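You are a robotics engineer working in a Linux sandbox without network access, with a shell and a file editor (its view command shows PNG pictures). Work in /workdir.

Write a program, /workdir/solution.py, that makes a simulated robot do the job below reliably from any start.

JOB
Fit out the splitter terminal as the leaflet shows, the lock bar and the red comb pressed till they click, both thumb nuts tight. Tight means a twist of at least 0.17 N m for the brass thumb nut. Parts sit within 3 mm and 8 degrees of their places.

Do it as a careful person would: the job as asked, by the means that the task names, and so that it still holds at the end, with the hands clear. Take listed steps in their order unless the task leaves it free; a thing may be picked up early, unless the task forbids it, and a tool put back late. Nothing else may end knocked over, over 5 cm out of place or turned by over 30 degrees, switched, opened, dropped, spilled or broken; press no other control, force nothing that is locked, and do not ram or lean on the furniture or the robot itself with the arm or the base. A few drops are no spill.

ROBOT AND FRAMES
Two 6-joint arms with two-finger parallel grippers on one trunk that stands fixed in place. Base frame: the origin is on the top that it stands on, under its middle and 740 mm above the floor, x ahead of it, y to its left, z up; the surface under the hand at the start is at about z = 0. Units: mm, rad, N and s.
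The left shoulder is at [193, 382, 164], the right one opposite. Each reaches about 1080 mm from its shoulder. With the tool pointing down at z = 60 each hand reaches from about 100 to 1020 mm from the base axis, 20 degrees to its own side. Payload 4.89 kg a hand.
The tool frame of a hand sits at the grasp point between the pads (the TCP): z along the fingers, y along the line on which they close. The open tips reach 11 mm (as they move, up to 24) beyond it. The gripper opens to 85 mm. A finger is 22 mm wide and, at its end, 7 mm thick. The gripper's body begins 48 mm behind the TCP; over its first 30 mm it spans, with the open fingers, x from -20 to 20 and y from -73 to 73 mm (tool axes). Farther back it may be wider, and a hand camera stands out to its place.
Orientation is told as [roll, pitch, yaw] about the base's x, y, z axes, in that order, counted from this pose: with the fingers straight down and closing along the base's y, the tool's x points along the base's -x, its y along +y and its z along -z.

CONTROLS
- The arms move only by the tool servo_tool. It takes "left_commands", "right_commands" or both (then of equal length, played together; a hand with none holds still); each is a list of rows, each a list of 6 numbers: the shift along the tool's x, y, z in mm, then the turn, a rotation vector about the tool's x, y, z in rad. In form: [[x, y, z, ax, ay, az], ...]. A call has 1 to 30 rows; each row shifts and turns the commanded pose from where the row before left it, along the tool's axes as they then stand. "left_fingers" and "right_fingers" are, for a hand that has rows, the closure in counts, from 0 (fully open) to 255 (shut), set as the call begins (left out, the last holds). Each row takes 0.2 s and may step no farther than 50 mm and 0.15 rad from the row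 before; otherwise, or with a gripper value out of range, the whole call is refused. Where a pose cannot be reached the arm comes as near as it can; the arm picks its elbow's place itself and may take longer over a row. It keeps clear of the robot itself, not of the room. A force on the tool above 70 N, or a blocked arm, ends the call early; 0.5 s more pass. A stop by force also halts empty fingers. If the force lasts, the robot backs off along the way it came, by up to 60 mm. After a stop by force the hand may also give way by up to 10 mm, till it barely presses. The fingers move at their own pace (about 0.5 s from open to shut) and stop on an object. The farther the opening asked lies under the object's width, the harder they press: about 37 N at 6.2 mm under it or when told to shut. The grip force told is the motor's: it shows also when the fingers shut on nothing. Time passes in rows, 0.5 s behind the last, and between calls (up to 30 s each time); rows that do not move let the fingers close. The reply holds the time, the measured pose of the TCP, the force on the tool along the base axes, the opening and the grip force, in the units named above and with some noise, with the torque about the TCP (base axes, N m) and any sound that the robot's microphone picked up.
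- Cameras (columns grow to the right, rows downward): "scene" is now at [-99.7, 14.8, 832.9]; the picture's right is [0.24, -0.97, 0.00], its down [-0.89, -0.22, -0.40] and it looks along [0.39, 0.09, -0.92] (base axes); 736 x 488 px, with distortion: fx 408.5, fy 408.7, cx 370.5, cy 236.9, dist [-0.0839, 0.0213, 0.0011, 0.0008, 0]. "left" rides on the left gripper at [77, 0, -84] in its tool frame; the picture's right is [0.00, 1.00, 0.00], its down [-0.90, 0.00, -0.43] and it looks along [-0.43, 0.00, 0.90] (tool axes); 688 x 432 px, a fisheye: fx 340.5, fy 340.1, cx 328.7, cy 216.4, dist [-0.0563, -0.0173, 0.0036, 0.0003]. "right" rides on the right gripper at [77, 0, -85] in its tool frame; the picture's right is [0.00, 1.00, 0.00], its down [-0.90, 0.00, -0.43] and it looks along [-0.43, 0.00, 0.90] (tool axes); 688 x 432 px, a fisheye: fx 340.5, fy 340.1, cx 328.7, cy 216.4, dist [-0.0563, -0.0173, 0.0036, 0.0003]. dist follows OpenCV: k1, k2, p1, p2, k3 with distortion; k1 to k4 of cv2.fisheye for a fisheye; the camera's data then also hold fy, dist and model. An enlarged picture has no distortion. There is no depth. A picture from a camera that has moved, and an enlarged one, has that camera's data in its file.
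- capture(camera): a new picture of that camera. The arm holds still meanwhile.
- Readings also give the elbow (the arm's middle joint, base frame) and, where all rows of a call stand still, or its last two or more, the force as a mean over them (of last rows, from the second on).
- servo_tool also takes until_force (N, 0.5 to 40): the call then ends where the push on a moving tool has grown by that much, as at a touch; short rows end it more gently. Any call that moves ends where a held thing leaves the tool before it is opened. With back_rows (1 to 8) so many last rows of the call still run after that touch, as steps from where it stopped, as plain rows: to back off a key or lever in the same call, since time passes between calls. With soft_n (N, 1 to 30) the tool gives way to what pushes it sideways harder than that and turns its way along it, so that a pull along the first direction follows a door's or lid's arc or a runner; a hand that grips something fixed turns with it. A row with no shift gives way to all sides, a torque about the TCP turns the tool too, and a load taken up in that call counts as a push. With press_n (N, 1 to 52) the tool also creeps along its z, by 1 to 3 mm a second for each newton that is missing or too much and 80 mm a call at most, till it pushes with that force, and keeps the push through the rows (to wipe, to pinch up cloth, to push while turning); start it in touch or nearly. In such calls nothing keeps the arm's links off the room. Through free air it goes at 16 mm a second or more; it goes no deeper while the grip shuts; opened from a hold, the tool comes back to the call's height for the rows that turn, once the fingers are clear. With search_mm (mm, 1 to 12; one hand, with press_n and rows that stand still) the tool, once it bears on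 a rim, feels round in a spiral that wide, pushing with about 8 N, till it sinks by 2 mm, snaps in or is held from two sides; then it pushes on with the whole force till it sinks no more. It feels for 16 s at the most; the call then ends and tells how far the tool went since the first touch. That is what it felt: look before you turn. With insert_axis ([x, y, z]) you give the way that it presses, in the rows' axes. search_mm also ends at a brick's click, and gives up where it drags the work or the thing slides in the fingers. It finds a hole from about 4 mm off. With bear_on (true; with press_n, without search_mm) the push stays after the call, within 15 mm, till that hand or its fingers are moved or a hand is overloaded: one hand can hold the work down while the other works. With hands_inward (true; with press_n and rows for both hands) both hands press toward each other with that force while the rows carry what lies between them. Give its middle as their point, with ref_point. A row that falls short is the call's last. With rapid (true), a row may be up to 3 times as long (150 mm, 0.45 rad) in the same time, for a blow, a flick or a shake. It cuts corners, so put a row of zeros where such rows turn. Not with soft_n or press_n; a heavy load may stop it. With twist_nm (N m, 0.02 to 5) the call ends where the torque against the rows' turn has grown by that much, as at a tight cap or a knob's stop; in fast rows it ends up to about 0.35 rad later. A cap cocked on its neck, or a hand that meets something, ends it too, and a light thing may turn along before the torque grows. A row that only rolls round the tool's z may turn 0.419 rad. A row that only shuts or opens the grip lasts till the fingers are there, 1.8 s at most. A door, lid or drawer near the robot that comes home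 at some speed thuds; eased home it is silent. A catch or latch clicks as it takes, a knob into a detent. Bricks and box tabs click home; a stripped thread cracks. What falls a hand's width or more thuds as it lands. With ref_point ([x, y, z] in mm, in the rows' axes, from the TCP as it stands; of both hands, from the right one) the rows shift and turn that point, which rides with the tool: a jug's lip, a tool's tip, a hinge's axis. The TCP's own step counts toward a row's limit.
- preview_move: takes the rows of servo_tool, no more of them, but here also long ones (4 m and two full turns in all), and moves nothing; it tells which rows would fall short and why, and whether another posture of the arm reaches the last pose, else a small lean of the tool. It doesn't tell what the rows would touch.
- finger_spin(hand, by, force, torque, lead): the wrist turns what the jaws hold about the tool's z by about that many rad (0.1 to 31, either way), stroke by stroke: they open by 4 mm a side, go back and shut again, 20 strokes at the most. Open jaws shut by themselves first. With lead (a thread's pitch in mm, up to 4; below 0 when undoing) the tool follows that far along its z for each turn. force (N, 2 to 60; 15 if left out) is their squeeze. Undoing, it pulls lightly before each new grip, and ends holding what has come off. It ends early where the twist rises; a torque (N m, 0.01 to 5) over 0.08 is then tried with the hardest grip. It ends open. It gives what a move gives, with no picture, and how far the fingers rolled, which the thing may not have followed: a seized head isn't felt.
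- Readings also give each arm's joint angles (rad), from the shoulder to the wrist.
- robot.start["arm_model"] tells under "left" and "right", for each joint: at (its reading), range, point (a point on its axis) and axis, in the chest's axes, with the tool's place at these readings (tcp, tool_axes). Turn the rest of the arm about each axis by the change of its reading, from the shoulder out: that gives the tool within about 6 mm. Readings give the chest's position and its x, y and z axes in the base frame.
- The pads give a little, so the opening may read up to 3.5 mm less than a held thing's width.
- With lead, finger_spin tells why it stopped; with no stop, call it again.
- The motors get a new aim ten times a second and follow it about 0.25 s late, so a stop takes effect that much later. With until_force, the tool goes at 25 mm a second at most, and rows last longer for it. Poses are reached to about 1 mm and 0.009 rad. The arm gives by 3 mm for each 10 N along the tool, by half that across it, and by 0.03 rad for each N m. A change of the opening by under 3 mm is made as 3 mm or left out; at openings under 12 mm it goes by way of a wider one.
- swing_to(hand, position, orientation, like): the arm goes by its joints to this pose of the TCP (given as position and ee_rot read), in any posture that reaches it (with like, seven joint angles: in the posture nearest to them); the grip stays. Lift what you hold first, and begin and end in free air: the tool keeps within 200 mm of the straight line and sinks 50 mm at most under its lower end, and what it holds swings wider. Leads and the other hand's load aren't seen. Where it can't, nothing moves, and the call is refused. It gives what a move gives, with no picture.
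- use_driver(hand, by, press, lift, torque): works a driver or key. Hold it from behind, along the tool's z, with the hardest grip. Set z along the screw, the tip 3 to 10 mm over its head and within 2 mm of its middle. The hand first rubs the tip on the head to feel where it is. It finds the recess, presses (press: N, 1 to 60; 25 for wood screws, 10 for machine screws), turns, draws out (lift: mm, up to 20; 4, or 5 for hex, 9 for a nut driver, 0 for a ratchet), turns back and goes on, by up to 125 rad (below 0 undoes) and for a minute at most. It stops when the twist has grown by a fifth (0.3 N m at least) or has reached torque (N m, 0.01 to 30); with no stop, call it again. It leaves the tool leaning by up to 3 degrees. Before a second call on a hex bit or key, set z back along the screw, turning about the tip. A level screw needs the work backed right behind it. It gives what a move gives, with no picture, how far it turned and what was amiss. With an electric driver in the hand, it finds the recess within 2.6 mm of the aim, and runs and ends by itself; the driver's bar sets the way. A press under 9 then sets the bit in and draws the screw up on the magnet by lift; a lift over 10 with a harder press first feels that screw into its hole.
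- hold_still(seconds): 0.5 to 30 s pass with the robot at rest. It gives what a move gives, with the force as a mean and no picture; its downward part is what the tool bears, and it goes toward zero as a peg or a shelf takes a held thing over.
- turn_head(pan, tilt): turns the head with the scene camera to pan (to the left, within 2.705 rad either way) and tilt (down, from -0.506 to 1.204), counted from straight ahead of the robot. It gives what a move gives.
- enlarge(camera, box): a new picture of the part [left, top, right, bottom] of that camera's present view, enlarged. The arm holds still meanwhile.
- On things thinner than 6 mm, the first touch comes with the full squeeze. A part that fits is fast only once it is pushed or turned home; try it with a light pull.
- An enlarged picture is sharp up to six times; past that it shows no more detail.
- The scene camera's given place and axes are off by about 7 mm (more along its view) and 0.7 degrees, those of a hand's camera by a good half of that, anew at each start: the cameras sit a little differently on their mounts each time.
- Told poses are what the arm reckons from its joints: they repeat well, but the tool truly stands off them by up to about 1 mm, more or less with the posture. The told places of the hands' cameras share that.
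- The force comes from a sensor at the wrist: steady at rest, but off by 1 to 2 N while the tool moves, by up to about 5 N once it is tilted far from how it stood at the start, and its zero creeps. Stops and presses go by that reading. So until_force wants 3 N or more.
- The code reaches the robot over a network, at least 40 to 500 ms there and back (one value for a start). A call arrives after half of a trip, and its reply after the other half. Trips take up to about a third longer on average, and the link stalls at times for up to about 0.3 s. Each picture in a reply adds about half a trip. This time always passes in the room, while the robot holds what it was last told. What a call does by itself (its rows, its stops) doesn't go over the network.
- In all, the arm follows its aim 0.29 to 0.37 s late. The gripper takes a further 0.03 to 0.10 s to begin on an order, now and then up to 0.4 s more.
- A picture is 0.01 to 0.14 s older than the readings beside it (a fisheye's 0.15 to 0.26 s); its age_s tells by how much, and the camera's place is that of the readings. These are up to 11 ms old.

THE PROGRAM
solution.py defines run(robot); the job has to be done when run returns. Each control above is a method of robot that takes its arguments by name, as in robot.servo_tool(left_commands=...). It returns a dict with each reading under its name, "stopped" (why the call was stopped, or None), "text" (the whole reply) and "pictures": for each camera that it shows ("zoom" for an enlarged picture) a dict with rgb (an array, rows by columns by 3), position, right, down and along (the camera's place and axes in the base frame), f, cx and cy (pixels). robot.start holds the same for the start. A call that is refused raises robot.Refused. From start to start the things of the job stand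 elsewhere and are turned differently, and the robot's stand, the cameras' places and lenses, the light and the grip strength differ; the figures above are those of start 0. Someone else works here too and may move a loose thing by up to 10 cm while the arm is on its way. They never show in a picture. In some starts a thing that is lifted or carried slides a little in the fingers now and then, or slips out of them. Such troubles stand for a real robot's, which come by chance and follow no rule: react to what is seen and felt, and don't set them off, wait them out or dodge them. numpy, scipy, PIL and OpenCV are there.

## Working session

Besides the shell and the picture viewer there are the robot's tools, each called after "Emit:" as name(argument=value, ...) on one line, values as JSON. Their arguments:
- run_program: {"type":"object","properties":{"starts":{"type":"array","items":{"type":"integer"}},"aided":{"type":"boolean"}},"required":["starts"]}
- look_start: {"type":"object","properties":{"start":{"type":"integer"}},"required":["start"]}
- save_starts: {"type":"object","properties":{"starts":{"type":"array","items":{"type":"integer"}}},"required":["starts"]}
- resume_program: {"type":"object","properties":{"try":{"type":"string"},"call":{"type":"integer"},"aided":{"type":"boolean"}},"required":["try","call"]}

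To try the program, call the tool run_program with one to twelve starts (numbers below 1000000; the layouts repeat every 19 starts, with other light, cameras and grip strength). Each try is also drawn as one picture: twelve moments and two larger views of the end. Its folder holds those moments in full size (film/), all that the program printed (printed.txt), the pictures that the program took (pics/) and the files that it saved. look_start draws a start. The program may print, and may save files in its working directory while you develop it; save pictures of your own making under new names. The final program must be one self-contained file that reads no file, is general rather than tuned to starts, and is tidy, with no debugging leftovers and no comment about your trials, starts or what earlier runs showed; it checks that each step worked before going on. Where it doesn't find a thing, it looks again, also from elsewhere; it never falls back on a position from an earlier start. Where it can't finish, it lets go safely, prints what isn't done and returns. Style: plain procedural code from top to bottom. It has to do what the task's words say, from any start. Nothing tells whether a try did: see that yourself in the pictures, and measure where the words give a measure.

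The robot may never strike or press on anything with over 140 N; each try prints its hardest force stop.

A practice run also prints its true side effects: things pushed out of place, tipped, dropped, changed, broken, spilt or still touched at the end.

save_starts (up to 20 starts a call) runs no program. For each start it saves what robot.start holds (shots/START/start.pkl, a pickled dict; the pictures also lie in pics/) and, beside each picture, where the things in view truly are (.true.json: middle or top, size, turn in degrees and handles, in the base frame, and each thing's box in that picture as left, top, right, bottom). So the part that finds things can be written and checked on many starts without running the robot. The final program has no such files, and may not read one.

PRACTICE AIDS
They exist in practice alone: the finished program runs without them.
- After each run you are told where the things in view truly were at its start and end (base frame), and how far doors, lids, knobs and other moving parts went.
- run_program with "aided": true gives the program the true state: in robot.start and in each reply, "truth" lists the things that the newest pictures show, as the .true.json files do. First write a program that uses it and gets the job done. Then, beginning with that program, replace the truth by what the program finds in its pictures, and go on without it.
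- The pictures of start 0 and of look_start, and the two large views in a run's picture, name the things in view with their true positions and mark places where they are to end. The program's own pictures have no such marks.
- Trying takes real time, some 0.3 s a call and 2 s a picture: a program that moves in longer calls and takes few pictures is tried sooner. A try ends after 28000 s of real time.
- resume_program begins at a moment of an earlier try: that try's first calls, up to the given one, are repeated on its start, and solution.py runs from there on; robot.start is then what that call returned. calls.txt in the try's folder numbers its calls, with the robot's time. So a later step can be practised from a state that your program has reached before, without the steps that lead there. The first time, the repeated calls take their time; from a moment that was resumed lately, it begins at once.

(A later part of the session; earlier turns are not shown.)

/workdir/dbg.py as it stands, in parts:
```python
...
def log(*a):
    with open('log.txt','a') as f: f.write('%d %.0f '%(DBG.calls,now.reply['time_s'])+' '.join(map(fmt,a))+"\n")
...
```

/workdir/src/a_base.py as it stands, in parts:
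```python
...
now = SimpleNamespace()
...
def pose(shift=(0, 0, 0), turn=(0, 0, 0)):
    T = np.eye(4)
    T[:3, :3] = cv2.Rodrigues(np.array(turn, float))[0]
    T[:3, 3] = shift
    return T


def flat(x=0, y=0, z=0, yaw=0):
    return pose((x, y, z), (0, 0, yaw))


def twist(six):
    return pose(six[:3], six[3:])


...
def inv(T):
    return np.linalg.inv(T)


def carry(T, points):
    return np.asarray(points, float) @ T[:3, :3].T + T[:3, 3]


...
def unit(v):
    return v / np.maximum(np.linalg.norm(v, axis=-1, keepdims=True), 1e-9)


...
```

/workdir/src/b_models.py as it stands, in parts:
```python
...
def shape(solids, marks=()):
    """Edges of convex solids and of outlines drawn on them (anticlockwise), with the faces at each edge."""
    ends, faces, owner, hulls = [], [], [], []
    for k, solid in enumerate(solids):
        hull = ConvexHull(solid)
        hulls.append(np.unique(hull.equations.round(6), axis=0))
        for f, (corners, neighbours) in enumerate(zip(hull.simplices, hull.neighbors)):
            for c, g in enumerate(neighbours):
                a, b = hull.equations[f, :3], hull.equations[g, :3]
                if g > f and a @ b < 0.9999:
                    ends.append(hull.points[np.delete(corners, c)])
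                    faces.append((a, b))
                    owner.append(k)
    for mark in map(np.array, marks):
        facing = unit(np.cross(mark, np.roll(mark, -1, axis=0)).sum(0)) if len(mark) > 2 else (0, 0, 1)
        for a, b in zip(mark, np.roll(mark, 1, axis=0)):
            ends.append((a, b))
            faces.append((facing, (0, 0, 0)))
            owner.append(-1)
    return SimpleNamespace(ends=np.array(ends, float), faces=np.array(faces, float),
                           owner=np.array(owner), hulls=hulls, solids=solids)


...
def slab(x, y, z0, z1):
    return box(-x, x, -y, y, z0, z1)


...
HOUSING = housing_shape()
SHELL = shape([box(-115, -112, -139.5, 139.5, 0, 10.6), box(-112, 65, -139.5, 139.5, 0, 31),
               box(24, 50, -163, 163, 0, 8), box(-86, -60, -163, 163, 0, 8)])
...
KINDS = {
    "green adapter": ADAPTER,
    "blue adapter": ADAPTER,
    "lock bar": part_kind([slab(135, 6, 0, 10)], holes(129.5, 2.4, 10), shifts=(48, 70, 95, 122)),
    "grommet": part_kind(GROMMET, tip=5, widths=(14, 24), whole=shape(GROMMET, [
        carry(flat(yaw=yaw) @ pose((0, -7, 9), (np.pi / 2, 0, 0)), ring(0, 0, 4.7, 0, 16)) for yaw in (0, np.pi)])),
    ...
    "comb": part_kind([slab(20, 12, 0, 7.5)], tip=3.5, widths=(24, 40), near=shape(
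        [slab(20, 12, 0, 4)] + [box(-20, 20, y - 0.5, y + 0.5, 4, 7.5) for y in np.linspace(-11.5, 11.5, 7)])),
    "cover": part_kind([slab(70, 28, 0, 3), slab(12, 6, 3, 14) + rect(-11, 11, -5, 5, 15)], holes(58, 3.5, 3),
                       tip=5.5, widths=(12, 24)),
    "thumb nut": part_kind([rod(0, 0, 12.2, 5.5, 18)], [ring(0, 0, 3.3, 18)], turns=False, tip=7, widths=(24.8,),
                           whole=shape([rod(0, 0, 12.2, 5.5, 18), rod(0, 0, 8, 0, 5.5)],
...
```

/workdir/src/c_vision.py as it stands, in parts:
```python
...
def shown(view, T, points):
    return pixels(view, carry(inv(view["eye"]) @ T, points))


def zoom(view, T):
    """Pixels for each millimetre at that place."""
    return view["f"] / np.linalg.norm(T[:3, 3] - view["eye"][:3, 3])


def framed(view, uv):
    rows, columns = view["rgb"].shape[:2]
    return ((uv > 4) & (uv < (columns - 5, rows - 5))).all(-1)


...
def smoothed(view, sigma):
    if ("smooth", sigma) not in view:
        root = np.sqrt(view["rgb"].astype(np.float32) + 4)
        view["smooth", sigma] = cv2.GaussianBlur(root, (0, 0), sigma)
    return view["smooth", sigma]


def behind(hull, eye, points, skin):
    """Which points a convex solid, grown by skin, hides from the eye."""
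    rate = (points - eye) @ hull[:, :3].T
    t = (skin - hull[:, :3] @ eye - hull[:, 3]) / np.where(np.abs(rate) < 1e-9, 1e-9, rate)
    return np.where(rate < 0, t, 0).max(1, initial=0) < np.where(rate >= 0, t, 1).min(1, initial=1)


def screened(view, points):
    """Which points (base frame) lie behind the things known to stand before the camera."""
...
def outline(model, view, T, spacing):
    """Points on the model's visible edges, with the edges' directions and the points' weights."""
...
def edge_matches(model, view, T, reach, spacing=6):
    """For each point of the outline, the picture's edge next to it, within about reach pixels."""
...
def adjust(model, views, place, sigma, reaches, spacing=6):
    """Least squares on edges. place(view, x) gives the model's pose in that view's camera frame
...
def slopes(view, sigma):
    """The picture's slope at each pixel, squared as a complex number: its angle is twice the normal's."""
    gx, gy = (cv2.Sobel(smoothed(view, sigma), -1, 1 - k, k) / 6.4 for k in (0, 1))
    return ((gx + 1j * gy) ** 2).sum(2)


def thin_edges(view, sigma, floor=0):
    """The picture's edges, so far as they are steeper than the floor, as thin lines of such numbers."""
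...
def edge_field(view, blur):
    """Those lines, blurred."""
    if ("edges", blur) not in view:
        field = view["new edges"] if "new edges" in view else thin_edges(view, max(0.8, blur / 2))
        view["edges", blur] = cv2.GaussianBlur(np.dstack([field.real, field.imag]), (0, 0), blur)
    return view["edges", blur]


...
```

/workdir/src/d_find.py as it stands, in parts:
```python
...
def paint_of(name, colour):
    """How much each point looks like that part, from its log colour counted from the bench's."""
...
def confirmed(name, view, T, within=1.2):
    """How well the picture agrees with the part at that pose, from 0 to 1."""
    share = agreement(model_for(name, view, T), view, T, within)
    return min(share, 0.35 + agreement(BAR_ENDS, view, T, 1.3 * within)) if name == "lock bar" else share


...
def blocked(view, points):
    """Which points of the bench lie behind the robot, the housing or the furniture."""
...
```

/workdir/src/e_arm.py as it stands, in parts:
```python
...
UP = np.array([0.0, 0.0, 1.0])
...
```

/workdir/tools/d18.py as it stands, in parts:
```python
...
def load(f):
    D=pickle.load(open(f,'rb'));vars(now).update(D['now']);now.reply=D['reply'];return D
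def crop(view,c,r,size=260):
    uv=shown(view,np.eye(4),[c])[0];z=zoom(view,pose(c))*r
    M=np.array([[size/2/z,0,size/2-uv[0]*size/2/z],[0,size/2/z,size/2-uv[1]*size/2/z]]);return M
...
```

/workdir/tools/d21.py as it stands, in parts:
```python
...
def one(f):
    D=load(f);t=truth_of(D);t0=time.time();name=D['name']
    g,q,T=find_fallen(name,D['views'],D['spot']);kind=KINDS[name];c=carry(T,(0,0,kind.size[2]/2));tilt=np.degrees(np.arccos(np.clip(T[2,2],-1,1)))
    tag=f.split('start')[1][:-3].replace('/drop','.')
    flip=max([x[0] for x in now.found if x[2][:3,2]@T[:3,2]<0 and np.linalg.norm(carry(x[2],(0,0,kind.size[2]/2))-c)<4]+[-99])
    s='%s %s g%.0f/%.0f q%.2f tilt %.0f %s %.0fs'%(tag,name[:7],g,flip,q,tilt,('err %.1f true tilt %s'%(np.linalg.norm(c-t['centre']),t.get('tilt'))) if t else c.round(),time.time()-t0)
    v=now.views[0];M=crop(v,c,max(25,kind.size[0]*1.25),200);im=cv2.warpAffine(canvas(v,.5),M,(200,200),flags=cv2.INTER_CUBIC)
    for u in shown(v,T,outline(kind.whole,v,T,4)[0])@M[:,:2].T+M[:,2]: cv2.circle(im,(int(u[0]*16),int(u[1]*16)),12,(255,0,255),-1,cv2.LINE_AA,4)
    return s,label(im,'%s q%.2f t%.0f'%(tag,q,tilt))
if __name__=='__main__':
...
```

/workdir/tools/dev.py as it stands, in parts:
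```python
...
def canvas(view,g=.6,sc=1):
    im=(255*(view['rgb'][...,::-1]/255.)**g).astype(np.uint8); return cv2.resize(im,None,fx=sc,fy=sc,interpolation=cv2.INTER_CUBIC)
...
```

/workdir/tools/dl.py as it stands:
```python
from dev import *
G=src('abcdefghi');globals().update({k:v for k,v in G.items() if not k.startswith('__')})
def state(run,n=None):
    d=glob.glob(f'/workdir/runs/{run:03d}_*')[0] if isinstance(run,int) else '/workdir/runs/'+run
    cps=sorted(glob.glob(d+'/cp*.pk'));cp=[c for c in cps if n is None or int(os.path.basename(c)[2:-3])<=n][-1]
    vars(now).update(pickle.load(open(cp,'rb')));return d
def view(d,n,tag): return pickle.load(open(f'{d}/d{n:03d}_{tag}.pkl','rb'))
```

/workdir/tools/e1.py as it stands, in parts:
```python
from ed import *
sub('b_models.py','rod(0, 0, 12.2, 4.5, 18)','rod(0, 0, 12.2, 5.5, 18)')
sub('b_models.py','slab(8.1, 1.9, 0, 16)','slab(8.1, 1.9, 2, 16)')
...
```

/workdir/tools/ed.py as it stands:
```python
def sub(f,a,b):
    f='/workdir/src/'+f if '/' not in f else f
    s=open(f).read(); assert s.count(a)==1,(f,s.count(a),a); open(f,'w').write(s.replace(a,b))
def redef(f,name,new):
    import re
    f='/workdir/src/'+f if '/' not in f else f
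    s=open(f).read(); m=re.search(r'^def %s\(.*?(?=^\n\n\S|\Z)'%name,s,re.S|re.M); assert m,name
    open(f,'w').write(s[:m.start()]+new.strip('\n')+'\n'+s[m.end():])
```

View /workdir/v/a.png

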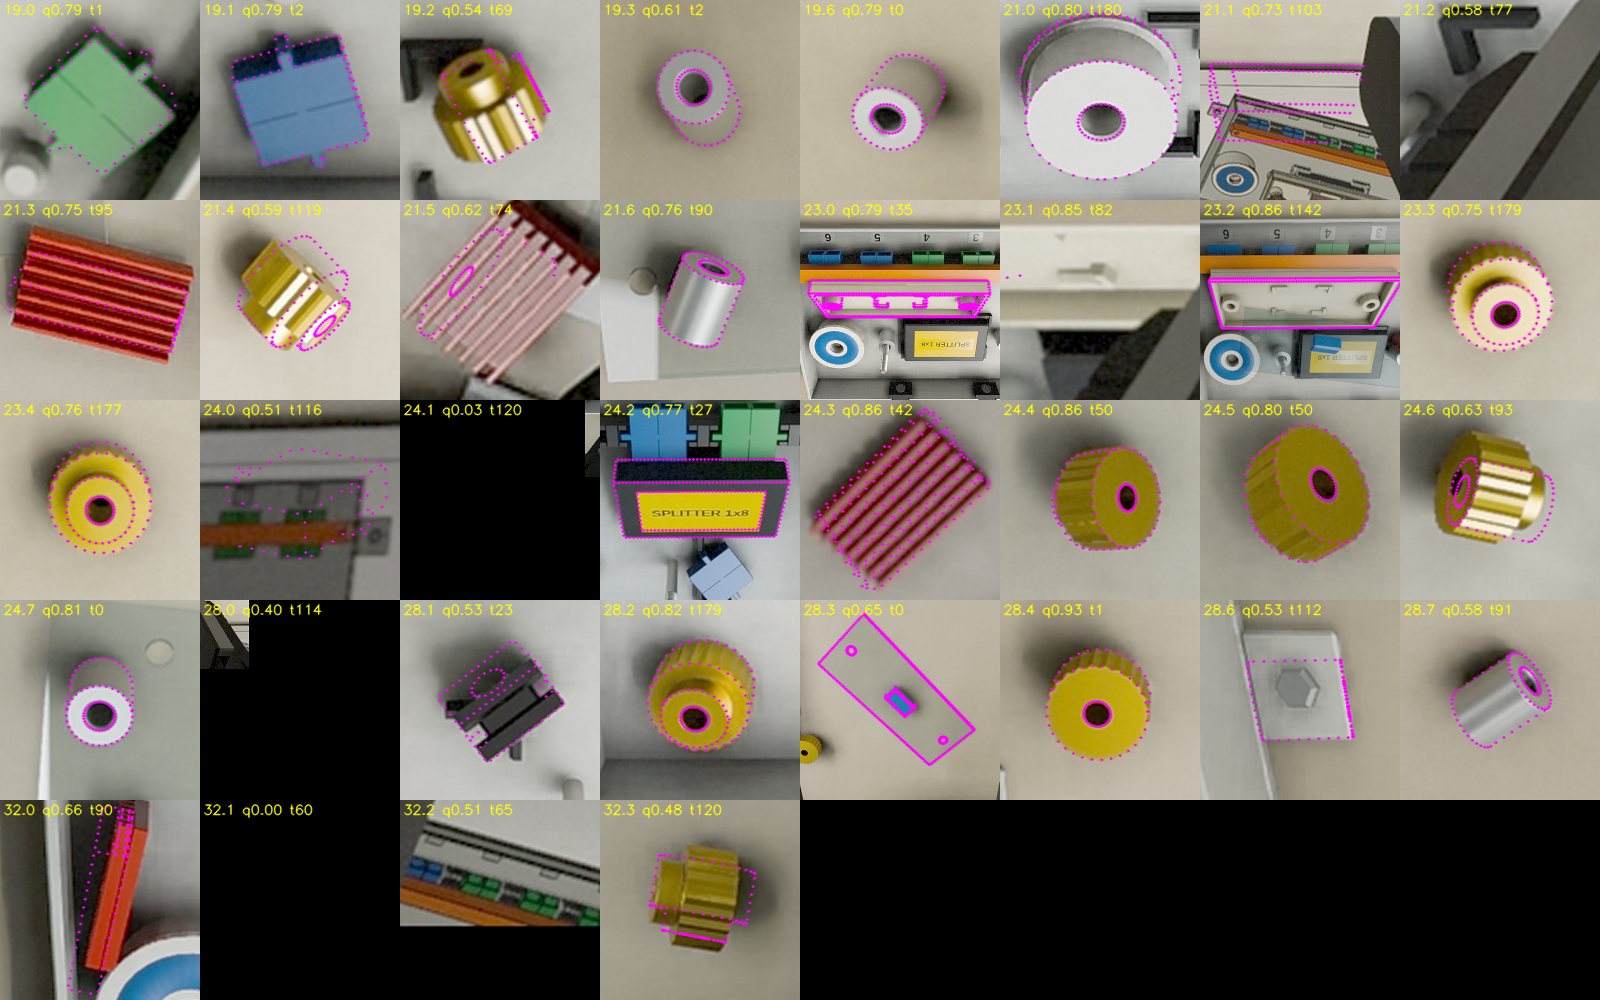

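```bash
cd /workdir && cat > src/e0_fallen.py <<'E'

# ---------------------------------------------------------------- finding a part that has fallen

def news_in(view, name):
    """The picture with what is new in it: edges, and the part's colour, where no known thing explains them."""
    size = view["rgb"].shape[1::-1]
    u, v = np.meshgrid(np.arange(1.5, size[0], 4), np.arange(1.5, size[1], 4))
    rays = np.c_[(u.ravel() - view["cx"]) / view["f"], (v.ravel() - view["cy"]) / view["f"], np.ones(u.size)]
    rays = rays @ view["eye"][:3, :3].T
    ground = view["eye"][:3, 3] - rays / np.minimum(rays[:, 2:], -0.1) * (view["eye"][2, 3] - 5)
    free = ~blocked(view, ground)
    bench = free & ~blocked(dict(view, screens=[(SHELL, now.housing)]), ground)
    colour = np.log(smoothed(view, 0.8) ** 2 + 4)
    colour = colour - np.median(sample(colour, np.dstack([u, v])).reshape(-1, 3)[bench if bench.any() else free], 0)
    paint = paint_of("lock bar" if name == "thumb nut" else name, colour)
    fresh = cv2.erode(cv2.resize(free.reshape(u.shape).astype(np.uint8), size), np.ones((9, 9)), borderValue=0)
    things = [(HOUSING, now.housing)] + [(KINDS[step.name].near, now.housing @ step.pose) for step in now.done]
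    things += [(KINDS[part.name].whole, part.pose) for part in now.parts if framed(view, shown(view, part.pose, UP))]
    screens, new_paint = [thing for thing in things if thing[0] is not KINDS["cover"]], paint * fresh
    for model, T in things + [(SHELL, now.housing)]:
        others = dict(view, screens=[thing for thing in screens if thing[1] is not T])
        for at in shown(view, T, outline(model, others, T, 1.5)[0]).round().astype(int).tolist() * (model is not SHELL):
            cv2.circle(fresh, at, 2, 0, -1)
        for solid in model.solids:
            corners = cv2.convexHull(shown(view, T, solid).clip(-5000, 5000).astype(np.int32))
            inside = cv2.fillConvexPoly(0 * fresh, corners, 1)
            if cv2.mean(paint, inside)[0] > 0.3:
                new_paint[cv2.dilate(inside, np.ones((5, 5))) > 0] = 0.3
    edges = thin_edges(view, 1.0, np.sqrt(np.abs(slopes(view, 3.0)))) * fresh
    return dict({**view, "new edges": edges}, fresh=fresh.astype(np.float32), screens=view["screens"] + screens,
                paint=cv2.GaussianBlur(cv2.dilate(new_paint, np.ones((3, 3))), (0, 0), 1.5))


def edge_dots(model, count):
    """Points spread evenly over the model's edges, each with its piece of edge and the faces there."""
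    a, b = model.ends[:, 0], model.ends[:, 1]
    sharp = (model.faces[:, 0] * model.faces[:, 1]).sum(1) < 0.9
    length = np.linalg.norm(b - a, axis=1) * sharp
    at = np.interp((np.arange(count) + 0.5) / count, np.r_[0, length.cumsum()] / length.sum(), np.arange(len(a) + 1))
    edge = np.r_[at.astype(int), np.flatnonzero(~sharp)]
    share = np.r_[at % 1, np.full((~sharp).sum(), 0.5)]
    stands_for = np.where(sharp, length.sum() / count, np.linalg.norm(b - a, axis=1))[edge]
    return SimpleNamespace(points=a[edge] + share[:, None] * (b - a)[edge], ways=unit(b - a)[edge] * stands_for[:, None],
                           faces=model.faces[edge], sharp=sharp[edge], length=length.sum())


def rough_scores(dots, views, poses, blur):
    """For many poses at once: how much of the new edges and of the part's colour each explains."""
    score = 0
    for view in views:
        into = (inv(view["eye"]) @ poses).astype(np.float32)
        turn, shift = into[:, :3, :3], into[:, :3, 3]
        eye = -np.einsum("nij,ni->nj", turn, shift)
        a, b = (eye @ dots.faces[:, k].T > (dots.faces[:, k] * dots.points).sum(1) for k in (0, 1))
        (x, y, z), (dx, dy, dz) = ((turn.reshape(-1, 3) @ v.T.astype(np.float32)).reshape(len(poses), 3, -1).swapaxes(0, 1)
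                                   for v in (dots.points, dots.ways))
        z = z + shift[:, 2:]
        x, y = (x + shift[:, :1]) / z, (y + shift[:, 1:2]) / z
        du, dv = dx - x * dz, dy - y * dz
        size, uv = np.hypot(du, dv) + 1e-6, np.dstack([view["f"] * x + view["cx"], view["f"] * y + view["cy"]])
        field = sample(edge_field(view, blur), uv, cv2.BORDER_CONSTANT)
        match = (field[..., 0] * (dv * dv - du * du) - field[..., 1] * 2 * du * dv) * (2.5 * blur) / size ** 2
        score = score + ((np.clip(match, 0, 1) - 0.2) * size * np.where(dots.sharp, a | b, a != b)).sum(1) / dots.length
        score = score + COLOUR_WORTH * sample(view["paint"], uv, cv2.BORDER_CONSTANT).mean(1)
    return score


def fine_score(kind, dots, views, T):
    """The same for one pose, with hidden edges left out; and the share of its edges that is confirmed."""
    gain = total = colour = 0
    for view in views:
        colour += sample(view["paint"], shown(view, T, dots.points[None]), cv2.BORDER_CONSTANT).mean()
        found = edge_matches(kind.whole, view, T, 3.5, 3)
        if found:
            length = sample(view["fresh"], found.uv[None])[0] * 3 / zoom(view, T)
            gain, total = gain + length @ (found.weight * (np.abs(found.off) < 1.4)), total + length @ found.share
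    return (gain - 0.4 * total) / dots.length + COLOUR_WORTH * colour, gain / (total + 0.1 * dots.length), colour / len(views)


COLOUR_WORTH = 0.6


def random_poses(kind, dots, views, spot, dice, count):
    """Poses that put a point of the part's edges where all the pictures show something new."""
    cells = carry(spot, np.mgrid[-130:131:2, -130:131:2, 2:66:2].reshape(3, -1, 32).transpose(1, 2, 0))
    busy = np.ones(cells.shape[:2])
    for view in views:
        density = cv2.GaussianBlur(np.abs(view["new edges"]), (0, 0), 1.5 * zoom(view, spot))
        news = np.minimum(density, 0.12) * (0.4 + view["paint"])
        busy *= sample(news, shown(view, np.eye(4), cells), cv2.BORDER_CONSTANT) + 0.002
    anchors = cells.reshape(-1, 3)[dice.choice(busy.size, count, p=busy.ravel() / busy.sum())]
    tilts = dice.normal(0, 1, (count, 3)) * (min(0.4, 12 / kind.size[1]), min(0.4, 12 / kind.size[0]), 0)
    tilts[:count // 2, 0] = dice.uniform(-np.pi, np.pi, count // 2)
    turns = Rotation.from_euler("xyz", tilts + dice.uniform(0, 2 * np.pi, (count, 1)) * UP).as_matrix()
    if kind.size[0] < 30:
        turns[:count // 2] = Rotation.random(count // 2, dice).as_matrix()
    poses = np.tile(np.eye(4), (count, 1, 1))
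    poses[:, :3, :3] = turns
    poses[:, :3, 3] = anchors - np.einsum("nij,nj->ni", turns, dice.choice(dots.points, count))
    return poses


def jolted(kind, poses, size, dice):
    """The poses, each shifted and turned about the part's middle by about that many mm."""
    half = kind.size * (1, 1, 0.5)
    jolt = dice.normal(0, size, (len(poses), 6)) * (dice.random((len(poses), 6)) < 0.5)
    steps = np.tile(np.eye(4), (len(poses), 1, 1))
    steps[:, :3, :3] = Rotation.from_rotvec(jolt[:, 3:] / np.sqrt(half @ half - half ** 2) * 1.5).as_matrix()
    steps[:, :3, 3] = jolt[:, :3] * (max(1, half[0] / 25), 1, 1) + half[2] * (UP - steps[:, :3, 2])
    return poses @ steps


def find_fallen(name, views, spot):
    """The part's pose in any position near the spot, and how well the pictures agree."""
    kind, dice = KINDS[name], np.random.default_rng(0)
    views = [news_in(view, name) for view in views]
    dots, corners = edge_dots(kind.whole, 90), slab(*kind.size[:2] * 0.7, 0, kind.size[2])

    def scores(poses, blur):
        blur = round(blur * zoom(views[0], spot), 1)
        sunk = np.minimum(poses[:, 2] @ np.c_[corners, np.ones(8)].T + 2, 0).min(1)
        return np.concatenate([rough_scores(dots, views, some, blur)
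                               for some in np.array_split(poses, len(poses) // 1500 + 1)]) + 0.05 * sunk

    poses = random_poses(kind, dots, views, spot, dice, 100000)
    for size, count, rounds in ((2.5, 5000, 15), (1.8, 2000, 40), (1.2, 800, 80), (0.8, 300, 100)):
        score = scores(poses, size)
        best = np.argsort(-score)[:count]
        poses, score = poses[best], score[best]
        for _ in range(rounds):
            tried = jolted(kind, poses, size, dice)
            gained = scores(tried, size)
            poses[gained > score], score = tried[gained > score], np.maximum(score, gained)
    middle, found = flat(z=kind.size[2] / 2), []
    starts = []
    for T in poses[np.argsort(-score)]:
        if len(starts) < 6 and not any(np.linalg.norm(((T - S) @ middle)[:3, 3]) < 2 and abs(T[:3, 2] @ S[:3, 2]) > 0.98 for S in starts):
            starts.append(T)
    for T in [T @ middle @ pose(turn=(flip, 0, 0)) for T in starts for flip in (0, np.pi)]:
        x = adjust(kind.whole, views, lambda v, x: inv(v["eye"]) @ T @ twist(x) @ inv(middle),
                   (2, 2, 2, 0.1, 0.1, 0.1), (4, 3, 2.5), 4)
        T = T @ twist(x) @ inv(middle)
        found.append((*fine_score(kind, dots, views, T), T))
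    now.found = found  # DEV
    now.views = views  # DEV
    return max(found, key=lambda f: f[0])
E
python - <<'E'
import sys;sys.path.insert(0,'/workdir/tools')
from ed import *
redef('c_vision.py','sample','''
def sample(image, uv, border=cv2.BORDER_REPLICATE):
    uv = np.asarray(uv, np.float32)
    return cv2.remap(image, uv[..., 0], uv[..., 1], cv2.INTER_LINEAR, borderMode=border)
''')
sub('b_models.py','''for y in np.linspace(-11.5, 11.5, 7)])),''','''for y in np.linspace(-11.5, 11.5, 7)]),
        whole=shape([slab(20, 12, 0, 7.5)], [[(-20, y, 7.5), (20, y, 7.5)] for y in np.linspace(-11.5, 11.5, 7)[1:-1]])),''')
sub('/workdir/tools/d21.py',"g,q,T=find","g,q,col,T=find")
sub('/workdir/tools/d21.py',"x[2][:3,2]@T[:3,2]<0 and np.linalg.norm(carry(x[2],","x[3][:3,2]@T[:3,2]<0 and np.linalg.norm(carry(x[3],")
sub('/workdir/tools/d21.py',"""g%.0f/%.0f q%.2f tilt %.0f %s %.0fs'%(tag,name[:7],g,flip,q,""","""g%.2f/%.2f q%.2f c%.2f tilt %.0f %s %.0fs'%(tag,name[:7],g,flip,q,col,""")
E
cd tools; rm -f ../v/*; export OMP_NUM_THREADS=1 OPENBLAS_NUM_THREADS=1; time python d21.py 028
```

```text
19.0 green a g2.11/2.10 q0.76 c0.88 tilt 1 err 1.1 true tilt 0 5s
19.1 blue ad g1.59/1.55 q0.76 c0.57 tilt 1 err 1.2 true tilt 0 9s
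19.2 thumb n g1.46/1.39 q0.50 c0.72 tilt 69 [269. 110.  13.] 8s
19.3 spacer g1.70/1.67 q0.59 c0.68 tilt 1 err 1.8 true tilt 0 7s
19.6 spacer g2.04/1.95 q0.77 c0.65 tilt 0 err 98.6 true tilt 90 6s
21.0 drum g0.38/-0.02 q0.73 c0.00 tilt 179 err 1.4 true tilt 180 11s
21.1 splitte g1.22/0.94 q0.75 c0.32 tilt 6 err 0.5 true tilt 5 9s
21.2 spacer g1.10/1.08 q0.78 c0.30 tilt 91 err 1.6 true tilt 90 7s
21.3 comb g2.98/2.09 q0.90 c0.96 tilt 8 [ 375. -211.    5.] 5s
21.4 thumb n g2.24/1.76 q0.77 c0.93 tilt 91 [296. 257.  14.] 8s
21.5 thumb n g2.41/2.03 q0.84 c0.98 tilt 50 [ 268. -326.   12.] 8s
21.6 spacer g1.60/1.59 q0.75 c0.45 tilt 90 err 1.5 true tilt 90 6s
23.0 cassett g1.17/1.08 q0.44 c0.61 tilt 47 err 5.4 true tilt 35 13s
23.1 comb g2.05/1.82 q0.59 c0.94 tilt 76 [316.  47.  16.] 6s
23.2 cover g0.85/0.23 q0.50 c0.37 tilt 42 err 0.4 true tilt 42 11s
23.3 thumb n g2.20/1.75 q0.72 c0.90 tilt 180 [326. 265.   9.] 11s
23.4 thumb n g2.34/1.80 q0.72 c0.98 tilt 178 [326. 265.  10.] 8s
24.0 blue ad g2.02/2.01 q0.71 c0.89 tilt 10 err 0.5 true tilt 13 6s
24.1 lock ba g1.88/1.74 q0.80 c0.69 tilt 4 err 7.4 true tilt 3 8s
24.2 splitte g1.21/0.85 q0.74 c0.30 tilt 27 err 0.6 true tilt 25 6s
24.3 comb g2.93/1.92 q0.85 c0.94 tilt 1 [210. 260.   2.] 5s
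24.4 thumb n g2.37/1.85 q0.82 c0.97 tilt 50 [ 185. -204.   12.] 8s
24.5 thumb n g2.28/1.81 q0.75 c0.97 tilt 50 [ 185. -204.   12.] 9s
24.6 spacer g1.81/1.78 q0.64 c0.70 tilt 91 err 0.6 true tilt 90 6s
24.7 spacer g1.70/1.68 q0.57 c0.71 tilt 86 err 68.5 true tilt 0 7s
28.0 lock ba g2.09/2.09 q0.84 c0.77 tilt 90 err 1.1 true tilt 91 8s
28.1 grommet g1.33/1.31 q0.50 c0.67 tilt 23 err 3.4 true tilt 153 7s
28.2 thumb n g2.46/1.85 q0.82 c0.95 tilt 179 [ 375. -229.   13.] 8s
28.3 cover g0.86/0.06 q0.62 c0.21 tilt 0 err 1.2 true tilt 0 7s
28.4 thumb n g2.42/1.66 q0.88 c0.99 tilt 1 [222.  67.  10.] 8s
28.6 spacer g1.61/1.58 q0.61 c0.62 tilt 89 err 1.9 true tilt 90 6s
28.7 spacer g1.59/1.55 q0.57 c0.66 tilt 90 err 1.5 true tilt 90 5s
32.0 comb g2.05/1.49 q0.60 c0.88 tilt 75 [ 297. -245.   19.] 6s
32.1 cover g1.03/0.64 q0.72 c0.28 tilt 3 err 1.6 true tilt 3 7s
32.2 thumb n g2.19/1.72 q0.76 c0.96 tilt 92 [384. -19.  18.] 8s
32.3 thumb n g2.31/1.67 q0.79 c0.96 tilt 90 [ 195. -370.   13.] 8s
real	2m18.264s
user	3m43.384s
sys	0m0.796s
```

View /workdir/v/a.png

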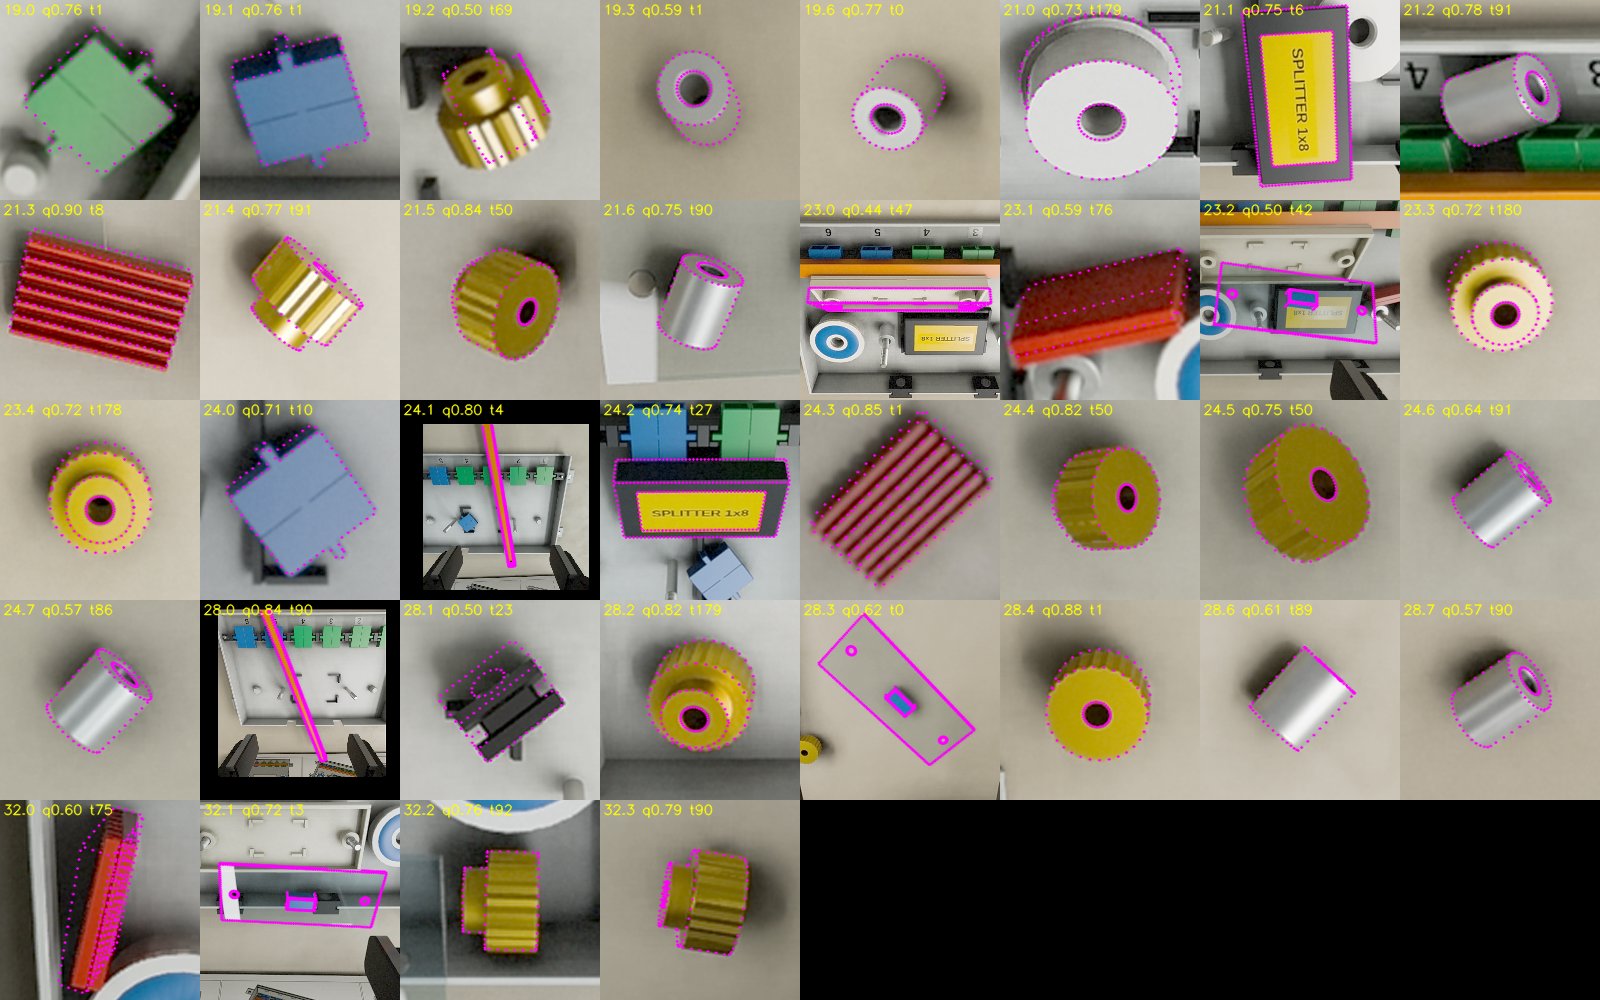

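```bash
cd /workdir && python - <<'E'
import sys;sys.path.insert(0,'/workdir/tools')
from ed import *
redef('c_vision.py','outline','''
def edges_facing(model, eye):
    """Which of the model's edges are sharp and turned toward the eye, or are the rim of a round side."""
    facing = np.einsum("ijk,ik->ij", model.faces, eye - model.ends[:, 0]) > 0
    return np.where(model.sharp, facing.any(1), facing[:, 0] != facing[:, 1])


def in_sight(model, eye, points, edge):
    """Which of these points, on those edges, the model's own solids leave in sight."""
    seen, owner = np.ones(len(points), bool), model.owner[edge]
    for k, hull in enumerate(model.hulls):
        seen[seen] = ~behind(hull, eye, points[seen], np.where(owner[seen] < 0, -0.05, 0.02)[:, None]) | (owner[seen] == k)
    return seen


def outline(model, view, T, spacing):
    """Points on the model's visible edges, with the edges' directions and the points' weights."""
    eye = carry(inv(T), view["eye"][:3, 3])
    a, b = model.ends[:, 0], model.ends[:, 1]
    edges = np.flatnonzero(edges_facing(model, eye))
    across = np.linalg.norm(np.cross(b - a, unit(eye - a)), axis=1)
    length = (across * view["f"] / np.linalg.norm(eye - a, axis=1) / spacing)[edges]
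    count = np.clip(length, 1, 200).astype(int)
    edge, weight = np.repeat(edges, count), np.repeat(np.minimum(length, 1), count)
    share = (np.arange(count.sum()) - np.repeat(count.cumsum() - count, count) + 0.5)
    points = a[edge] + (share / np.repeat(count, count))[:, None] * (b - a)[edge]
    keep = np.flatnonzero(framed(view, shown(view, T, points)))
    keep = keep[~screened(view, carry(T, points[keep]))]
    keep = keep[in_sight(model, eye, points[keep], edge[keep])]
    return points[keep], unit(b - a)[edge[keep]], weight[keep]
''')
sub('b_models.py','''    return SimpleNamespace(ends=np.array(ends, float), faces=np.array(faces, float),
                           owner=np.array(owner), hulls=hulls, solids=solids)''','''    return SimpleNamespace(ends=np.array(ends, float), faces=np.array(faces, float), owner=np.array(owner),
                           sharp=np.array([np.dot(a, b) < 0.9 for a, b in faces]), hulls=hulls, solids=solids)''')
redef('e0_fallen.py','edge_dots','''
def edge_dots(model, count):
    """Points spread over the model's edges, each with its piece of edge, and which show from each side."""
    a, b = model.ends[:, 0], model.ends[:, 1]
    length = np.linalg.norm(b - a, axis=1)
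    along = np.r_[0, np.cumsum(length * model.sharp)]
    at = np.r_[np.interp((np.arange(count) + 0.5) / count * along[-1], along, np.arange(len(along))),
               np.flatnonzero(~model.sharp) + 0.5]
    edge = at.astype(int)
    points = a[edge] + (at % 1)[:, None] * (b - a)[edge]
    pieces = unit(b - a)[edge] * np.where(model.sharp, along[-1] / count, length)[edge, None]
    height, turn = np.linspace(-1, 1, 600), np.arange(600) * 2.4
    sides = np.c_[np.sqrt(1 - height ** 2)[:, None] * np.c_[np.cos(turn), np.sin(turn)], height]
    shows = np.array([edges_facing(model, eye)[edge] & in_sight(model, eye, points, edge) for eye in 260 * sides])
    keep = shows.any(0)
    return SimpleNamespace(points=points[keep], pieces=pieces[keep], sides=sides.astype(np.float32), shows=shows[:, keep],
                           length=(shows @ np.linalg.norm(pieces, axis=1)).mean())
''')
sub('e0_fallen.py','''        eye = -np.einsum("nij,ni->nj", turn, shift)
        a, b = (eye @ dots.faces[:, k].T > (dots.faces[:, k] * dots.points).sum(1) for k in (0, 1))
''','''        shows = dots.shows[(np.einsum("nij,ni->nj", turn, shift) @ dots.sides.T).argmin(1)]
''')
sub('e0_fallen.py','dots.ways','dots.pieces')
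sub('e0_fallen.py','np.where(dots.sharp, a | b, a != b)','shows')
s=open('src/e0_fallen.py').read()
a=s.index('def random_poses');b=s.index('def jolted')
s=s[:a]+'''def random_poses(kind, dots, views, spot, reach, dice):
    """Poses that put a point of the part's edges where all the pictures show something new."""
    cells = carry(spot, np.mgrid[-reach:reach:2, -reach:reach:2, 2:66:2].reshape(3, -1, 32).transpose(1, 2, 0))
    busy, count = np.ones(cells.shape[:2]), 80000
    for view in views:
        density = cv2.GaussianBlur(np.abs(view["new edges"]), (0, 0), 1.5 * zoom(view, spot))
        news = np.minimum(density * zoom(view, spot), 0.25) * (0.4 + view["paint"])
        busy *= sample(news, shown(view, np.eye(4), cells), cv2.BORDER_CONSTANT) + 0.004
    anchors = cells.reshape(-1, 3)[dice.choice(busy.size, count, p=busy.ravel() / busy.sum())]
    tilts = dice.normal(0, 1, (count, 3)) * (min(0.4, 12 / kind.size[1]), min(0.4, 12 / kind.size[0]), 0)
    tilts[:count // 2, 0] = dice.uniform(-np.pi, np.pi, count // 2)
    turns = Rotation.from_euler("xyz", tilts + dice.uniform(0, 2 * np.pi, (count, 1)) * UP).as_matrix()
    if kind.size[0] < 30:
        turns[:count // 2] = Rotation.random(count // 2, dice).as_matrix()
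    poses = np.tile(np.eye(4), (count, 1, 1))
    poses[:, :3, :3] = turns
    poses[:, :3, 3] = anchors - np.einsum("nij,nj->ni", turns, dice.choice(dots.points, count))
    return poses


'''+s[b:]
a=s.index('def find_fallen')
s=s[:a]+'''def likely_poses(kind, dots, views, spot, reach):
    """Random poses, improved step by step on ever sharper pictures. Returns the best unlike ones, at their middles."""
    dice, corners = np.random.default_rng(reach), np.c_[slab(*kind.size[:2] * 0.7, 0, kind.size[2]), np.ones(8)]

    def scores(poses, blur):
        sunk = np.minimum(poses[:, 2] @ corners.T + 2, 0).min(1)
        return 0.1 * sunk + np.concatenate([rough_scores(dots, views, some, round(blur * zoom(views[0], spot), 1))
                                            for some in np.array_split(poses, len(poses) // 1500 + 1)])

    poses = random_poses(kind, dots, views, spot, reach, dice)
    for size, count, rounds in ((2.5, 5000, 15), (1.6, 2500, 40), (1.0, 1200, 80), (0.6, 500, 100)):
        score = scores(poses, size)
        best = np.argsort(-score)[:count]
        poses, score = poses[best], score[best]
        for _ in range(rounds):
            tried = jolted(kind, poses, size, dice)
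            gained = scores(tried, size)
            poses[gained > score], score = tried[gained > score], np.maximum(score, gained)
    unlike = []
    for T in poses[np.argsort(-score)] @ flat(z=kind.size[2] / 2):
        if not any(np.linalg.norm((T - S)[:3, 3]) < 2 and abs(T[:3, 2] @ S[:3, 2]) > 0.98 for S in unlike):
            unlike.append(T)
    return unlike[:6]


def find_fallen(name, views, spot):
    """The part's pose in any position near the spot, and how well the pictures agree."""
    kind, found = KINDS[name], []
    views, dots, foot = [news_in(view, name) for view in views], edge_dots(kind.whole, 110), flat(z=-kind.size[2] / 2)
    for reach in (130, int(kind.size[0]) + 8):
        for middle, flip in itertools.product(likely_poses(kind, dots, views, spot, reach), (0, np.pi)):
            T = middle @ pose(turn=(flip, 0, 0))
            x = adjust(kind.whole, views, lambda v, x: inv(v["eye"]) @ T @ twist(x) @ foot,
                       (2, 2, 2, 0.1, 0.1, 0.1), (4, 3, 2.5), 4)
            T = T @ twist(x) @ foot
            found.append((*fine_score(kind, dots, views, T), T))
        best = max(found, key=lambda f: f[0])
        spot = flat(*(best[3] @ inv(foot))[:2, 3])
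    now.found = found  # DEV
    now.views = views  # DEV
    return best
'''
open('src/e0_fallen.py','w').write(s)
sub('/workdir/tools/d21.py','''    v=now.views[0];M=crop(v,c,max(25,kind.size[0]*1.25),200);im=cv2.warpAffine(canvas(v,.5),M,(200,200),flags=cv2.INTER_CUBIC)
    for u in shown(v,T,outline(kind.whole,v,T,4)[0])@M[:,:2].T+M[:,2]: cv2.circle(im,(int(u[0]*16),int(u[1]*16)),12,(255,0,255),-1,cv2.LINE_AA,4)
''','''    ims=[]
    for v in now.views[:3 if len(sys.argv)>2 else 1]:
        M=crop(v,c,max(25,kind.size[0]*1.25),200);im=cv2.warpAffine(canvas(v,.5),M,(200,200),flags=cv2.INTER_CUBIC);ims.append(im)
        for u in shown(v,T,outline(kind.whole,v,T,4)[0])@M[:,:2].T+M[:,2]: cv2.circle(im,(int(u[0]*16),int(u[1]*16)),12,(255,0,255),-1,cv2.LINE_AA,4)
    im=np.hstack(ims)
''')
sub('/workdir/tools/d21.py',"R],8,","R],2 if len(sys.argv)>2 else 8,")
E
cd tools; rm -f ../v/*; export OMP_NUM_THREADS=1 OPENBLAS_NUM_THREADS=1; time python d21.py 028 19.2 23.0 23.1 28.1 32.0 24.1
```

```text
19.2 thumb n g2.08/1.48 q0.79 c0.75 tilt 93 [268. 108.  17.] 16s
23.0 cassett g1.95/1.21 q0.76 c0.44 tilt 35 err 0.7 true tilt 35 20s
23.1 comb g2.35/1.68 q0.67 c0.89 tilt 72 [317.  47.  12.] 14s
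24.1 lock ba g2.16/2.03 q0.82 c0.70 tilt 3 err 0.4 true tilt 3 16s
28.1 grommet g1.78/1.74 q0.71 c0.67 tilt 152 err 1.0 true tilt 153 11s
32.0 comb g2.33/1.42 q0.69 c0.83 tilt 84 [ 297. -247.   23.] 15s
real	0m51.737s
user	1m29.737s
sys	0m0.734s
```

View /workdir/v/a.png

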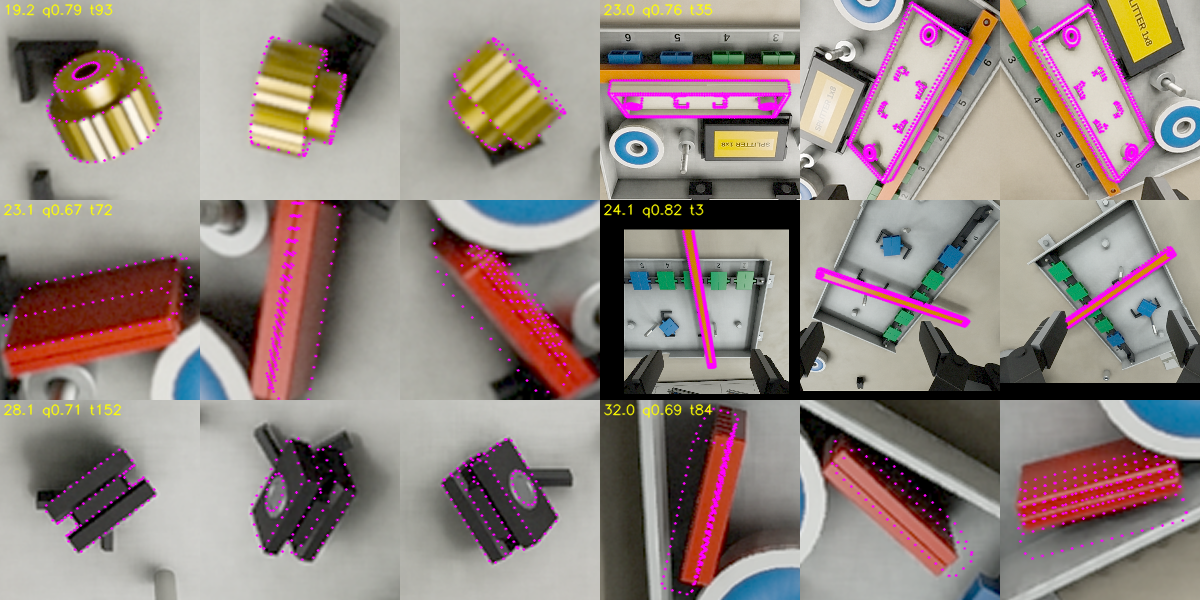

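```bash
cd /workdir && python - <<'E'
import sys;sys.path.insert(0,'/workdir/tools')
from ed import *
sub('c_vision.py','facing = np.einsum("ijk,ik->ij", model.faces, eye - model.ends[:, 0]) > 0','facing = np.einsum("ijk,ik->ij", model.faces, unit(eye - model.ends[:, 0])) > 0.45 * (model.owner[:, None] < 0)')
E
cd tools; rm -f ../v/*; export OMP_NUM_THREADS=1 OPENBLAS_NUM_THREADS=1; time python d21.py 028 23.1 32.0; cat > d22.py <<'E'
from d18 import *
ims=[]
for f,c in [('028_start23/drop1.pk',(317,47,14)),('028_start32/drop0.pk',(297,-247,20))]:
    D=load('/workdir/runs/'+f)
    for v in D['views']:
        v=news_in(v,D['name']);M=crop(v,np.array(c,float),30,200)
        im=np.dstack([v['paint'],np.abs(v['new edges']),v['paint']*0]).clip(0,1)*255
        ims.append(cv2.warpAffine(im.astype(np.uint8),M,(200,200)))
cv2.imwrite('../v/a.png',np.vstack([cv2.imread('../v/a.png'),np.hstack(ims)]))
E
python d22.py
```

```text
23.1 comb g2.29/1.83 q0.81 c0.95 tilt 90 [317.  47.  17.] 15s
32.0 comb g1.58/1.13 q0.45 c0.76 tilt 53 [ 297. -246.   19.] 16s
real	0m16.933s
user	0m31.192s
sys	0m0.457s
```

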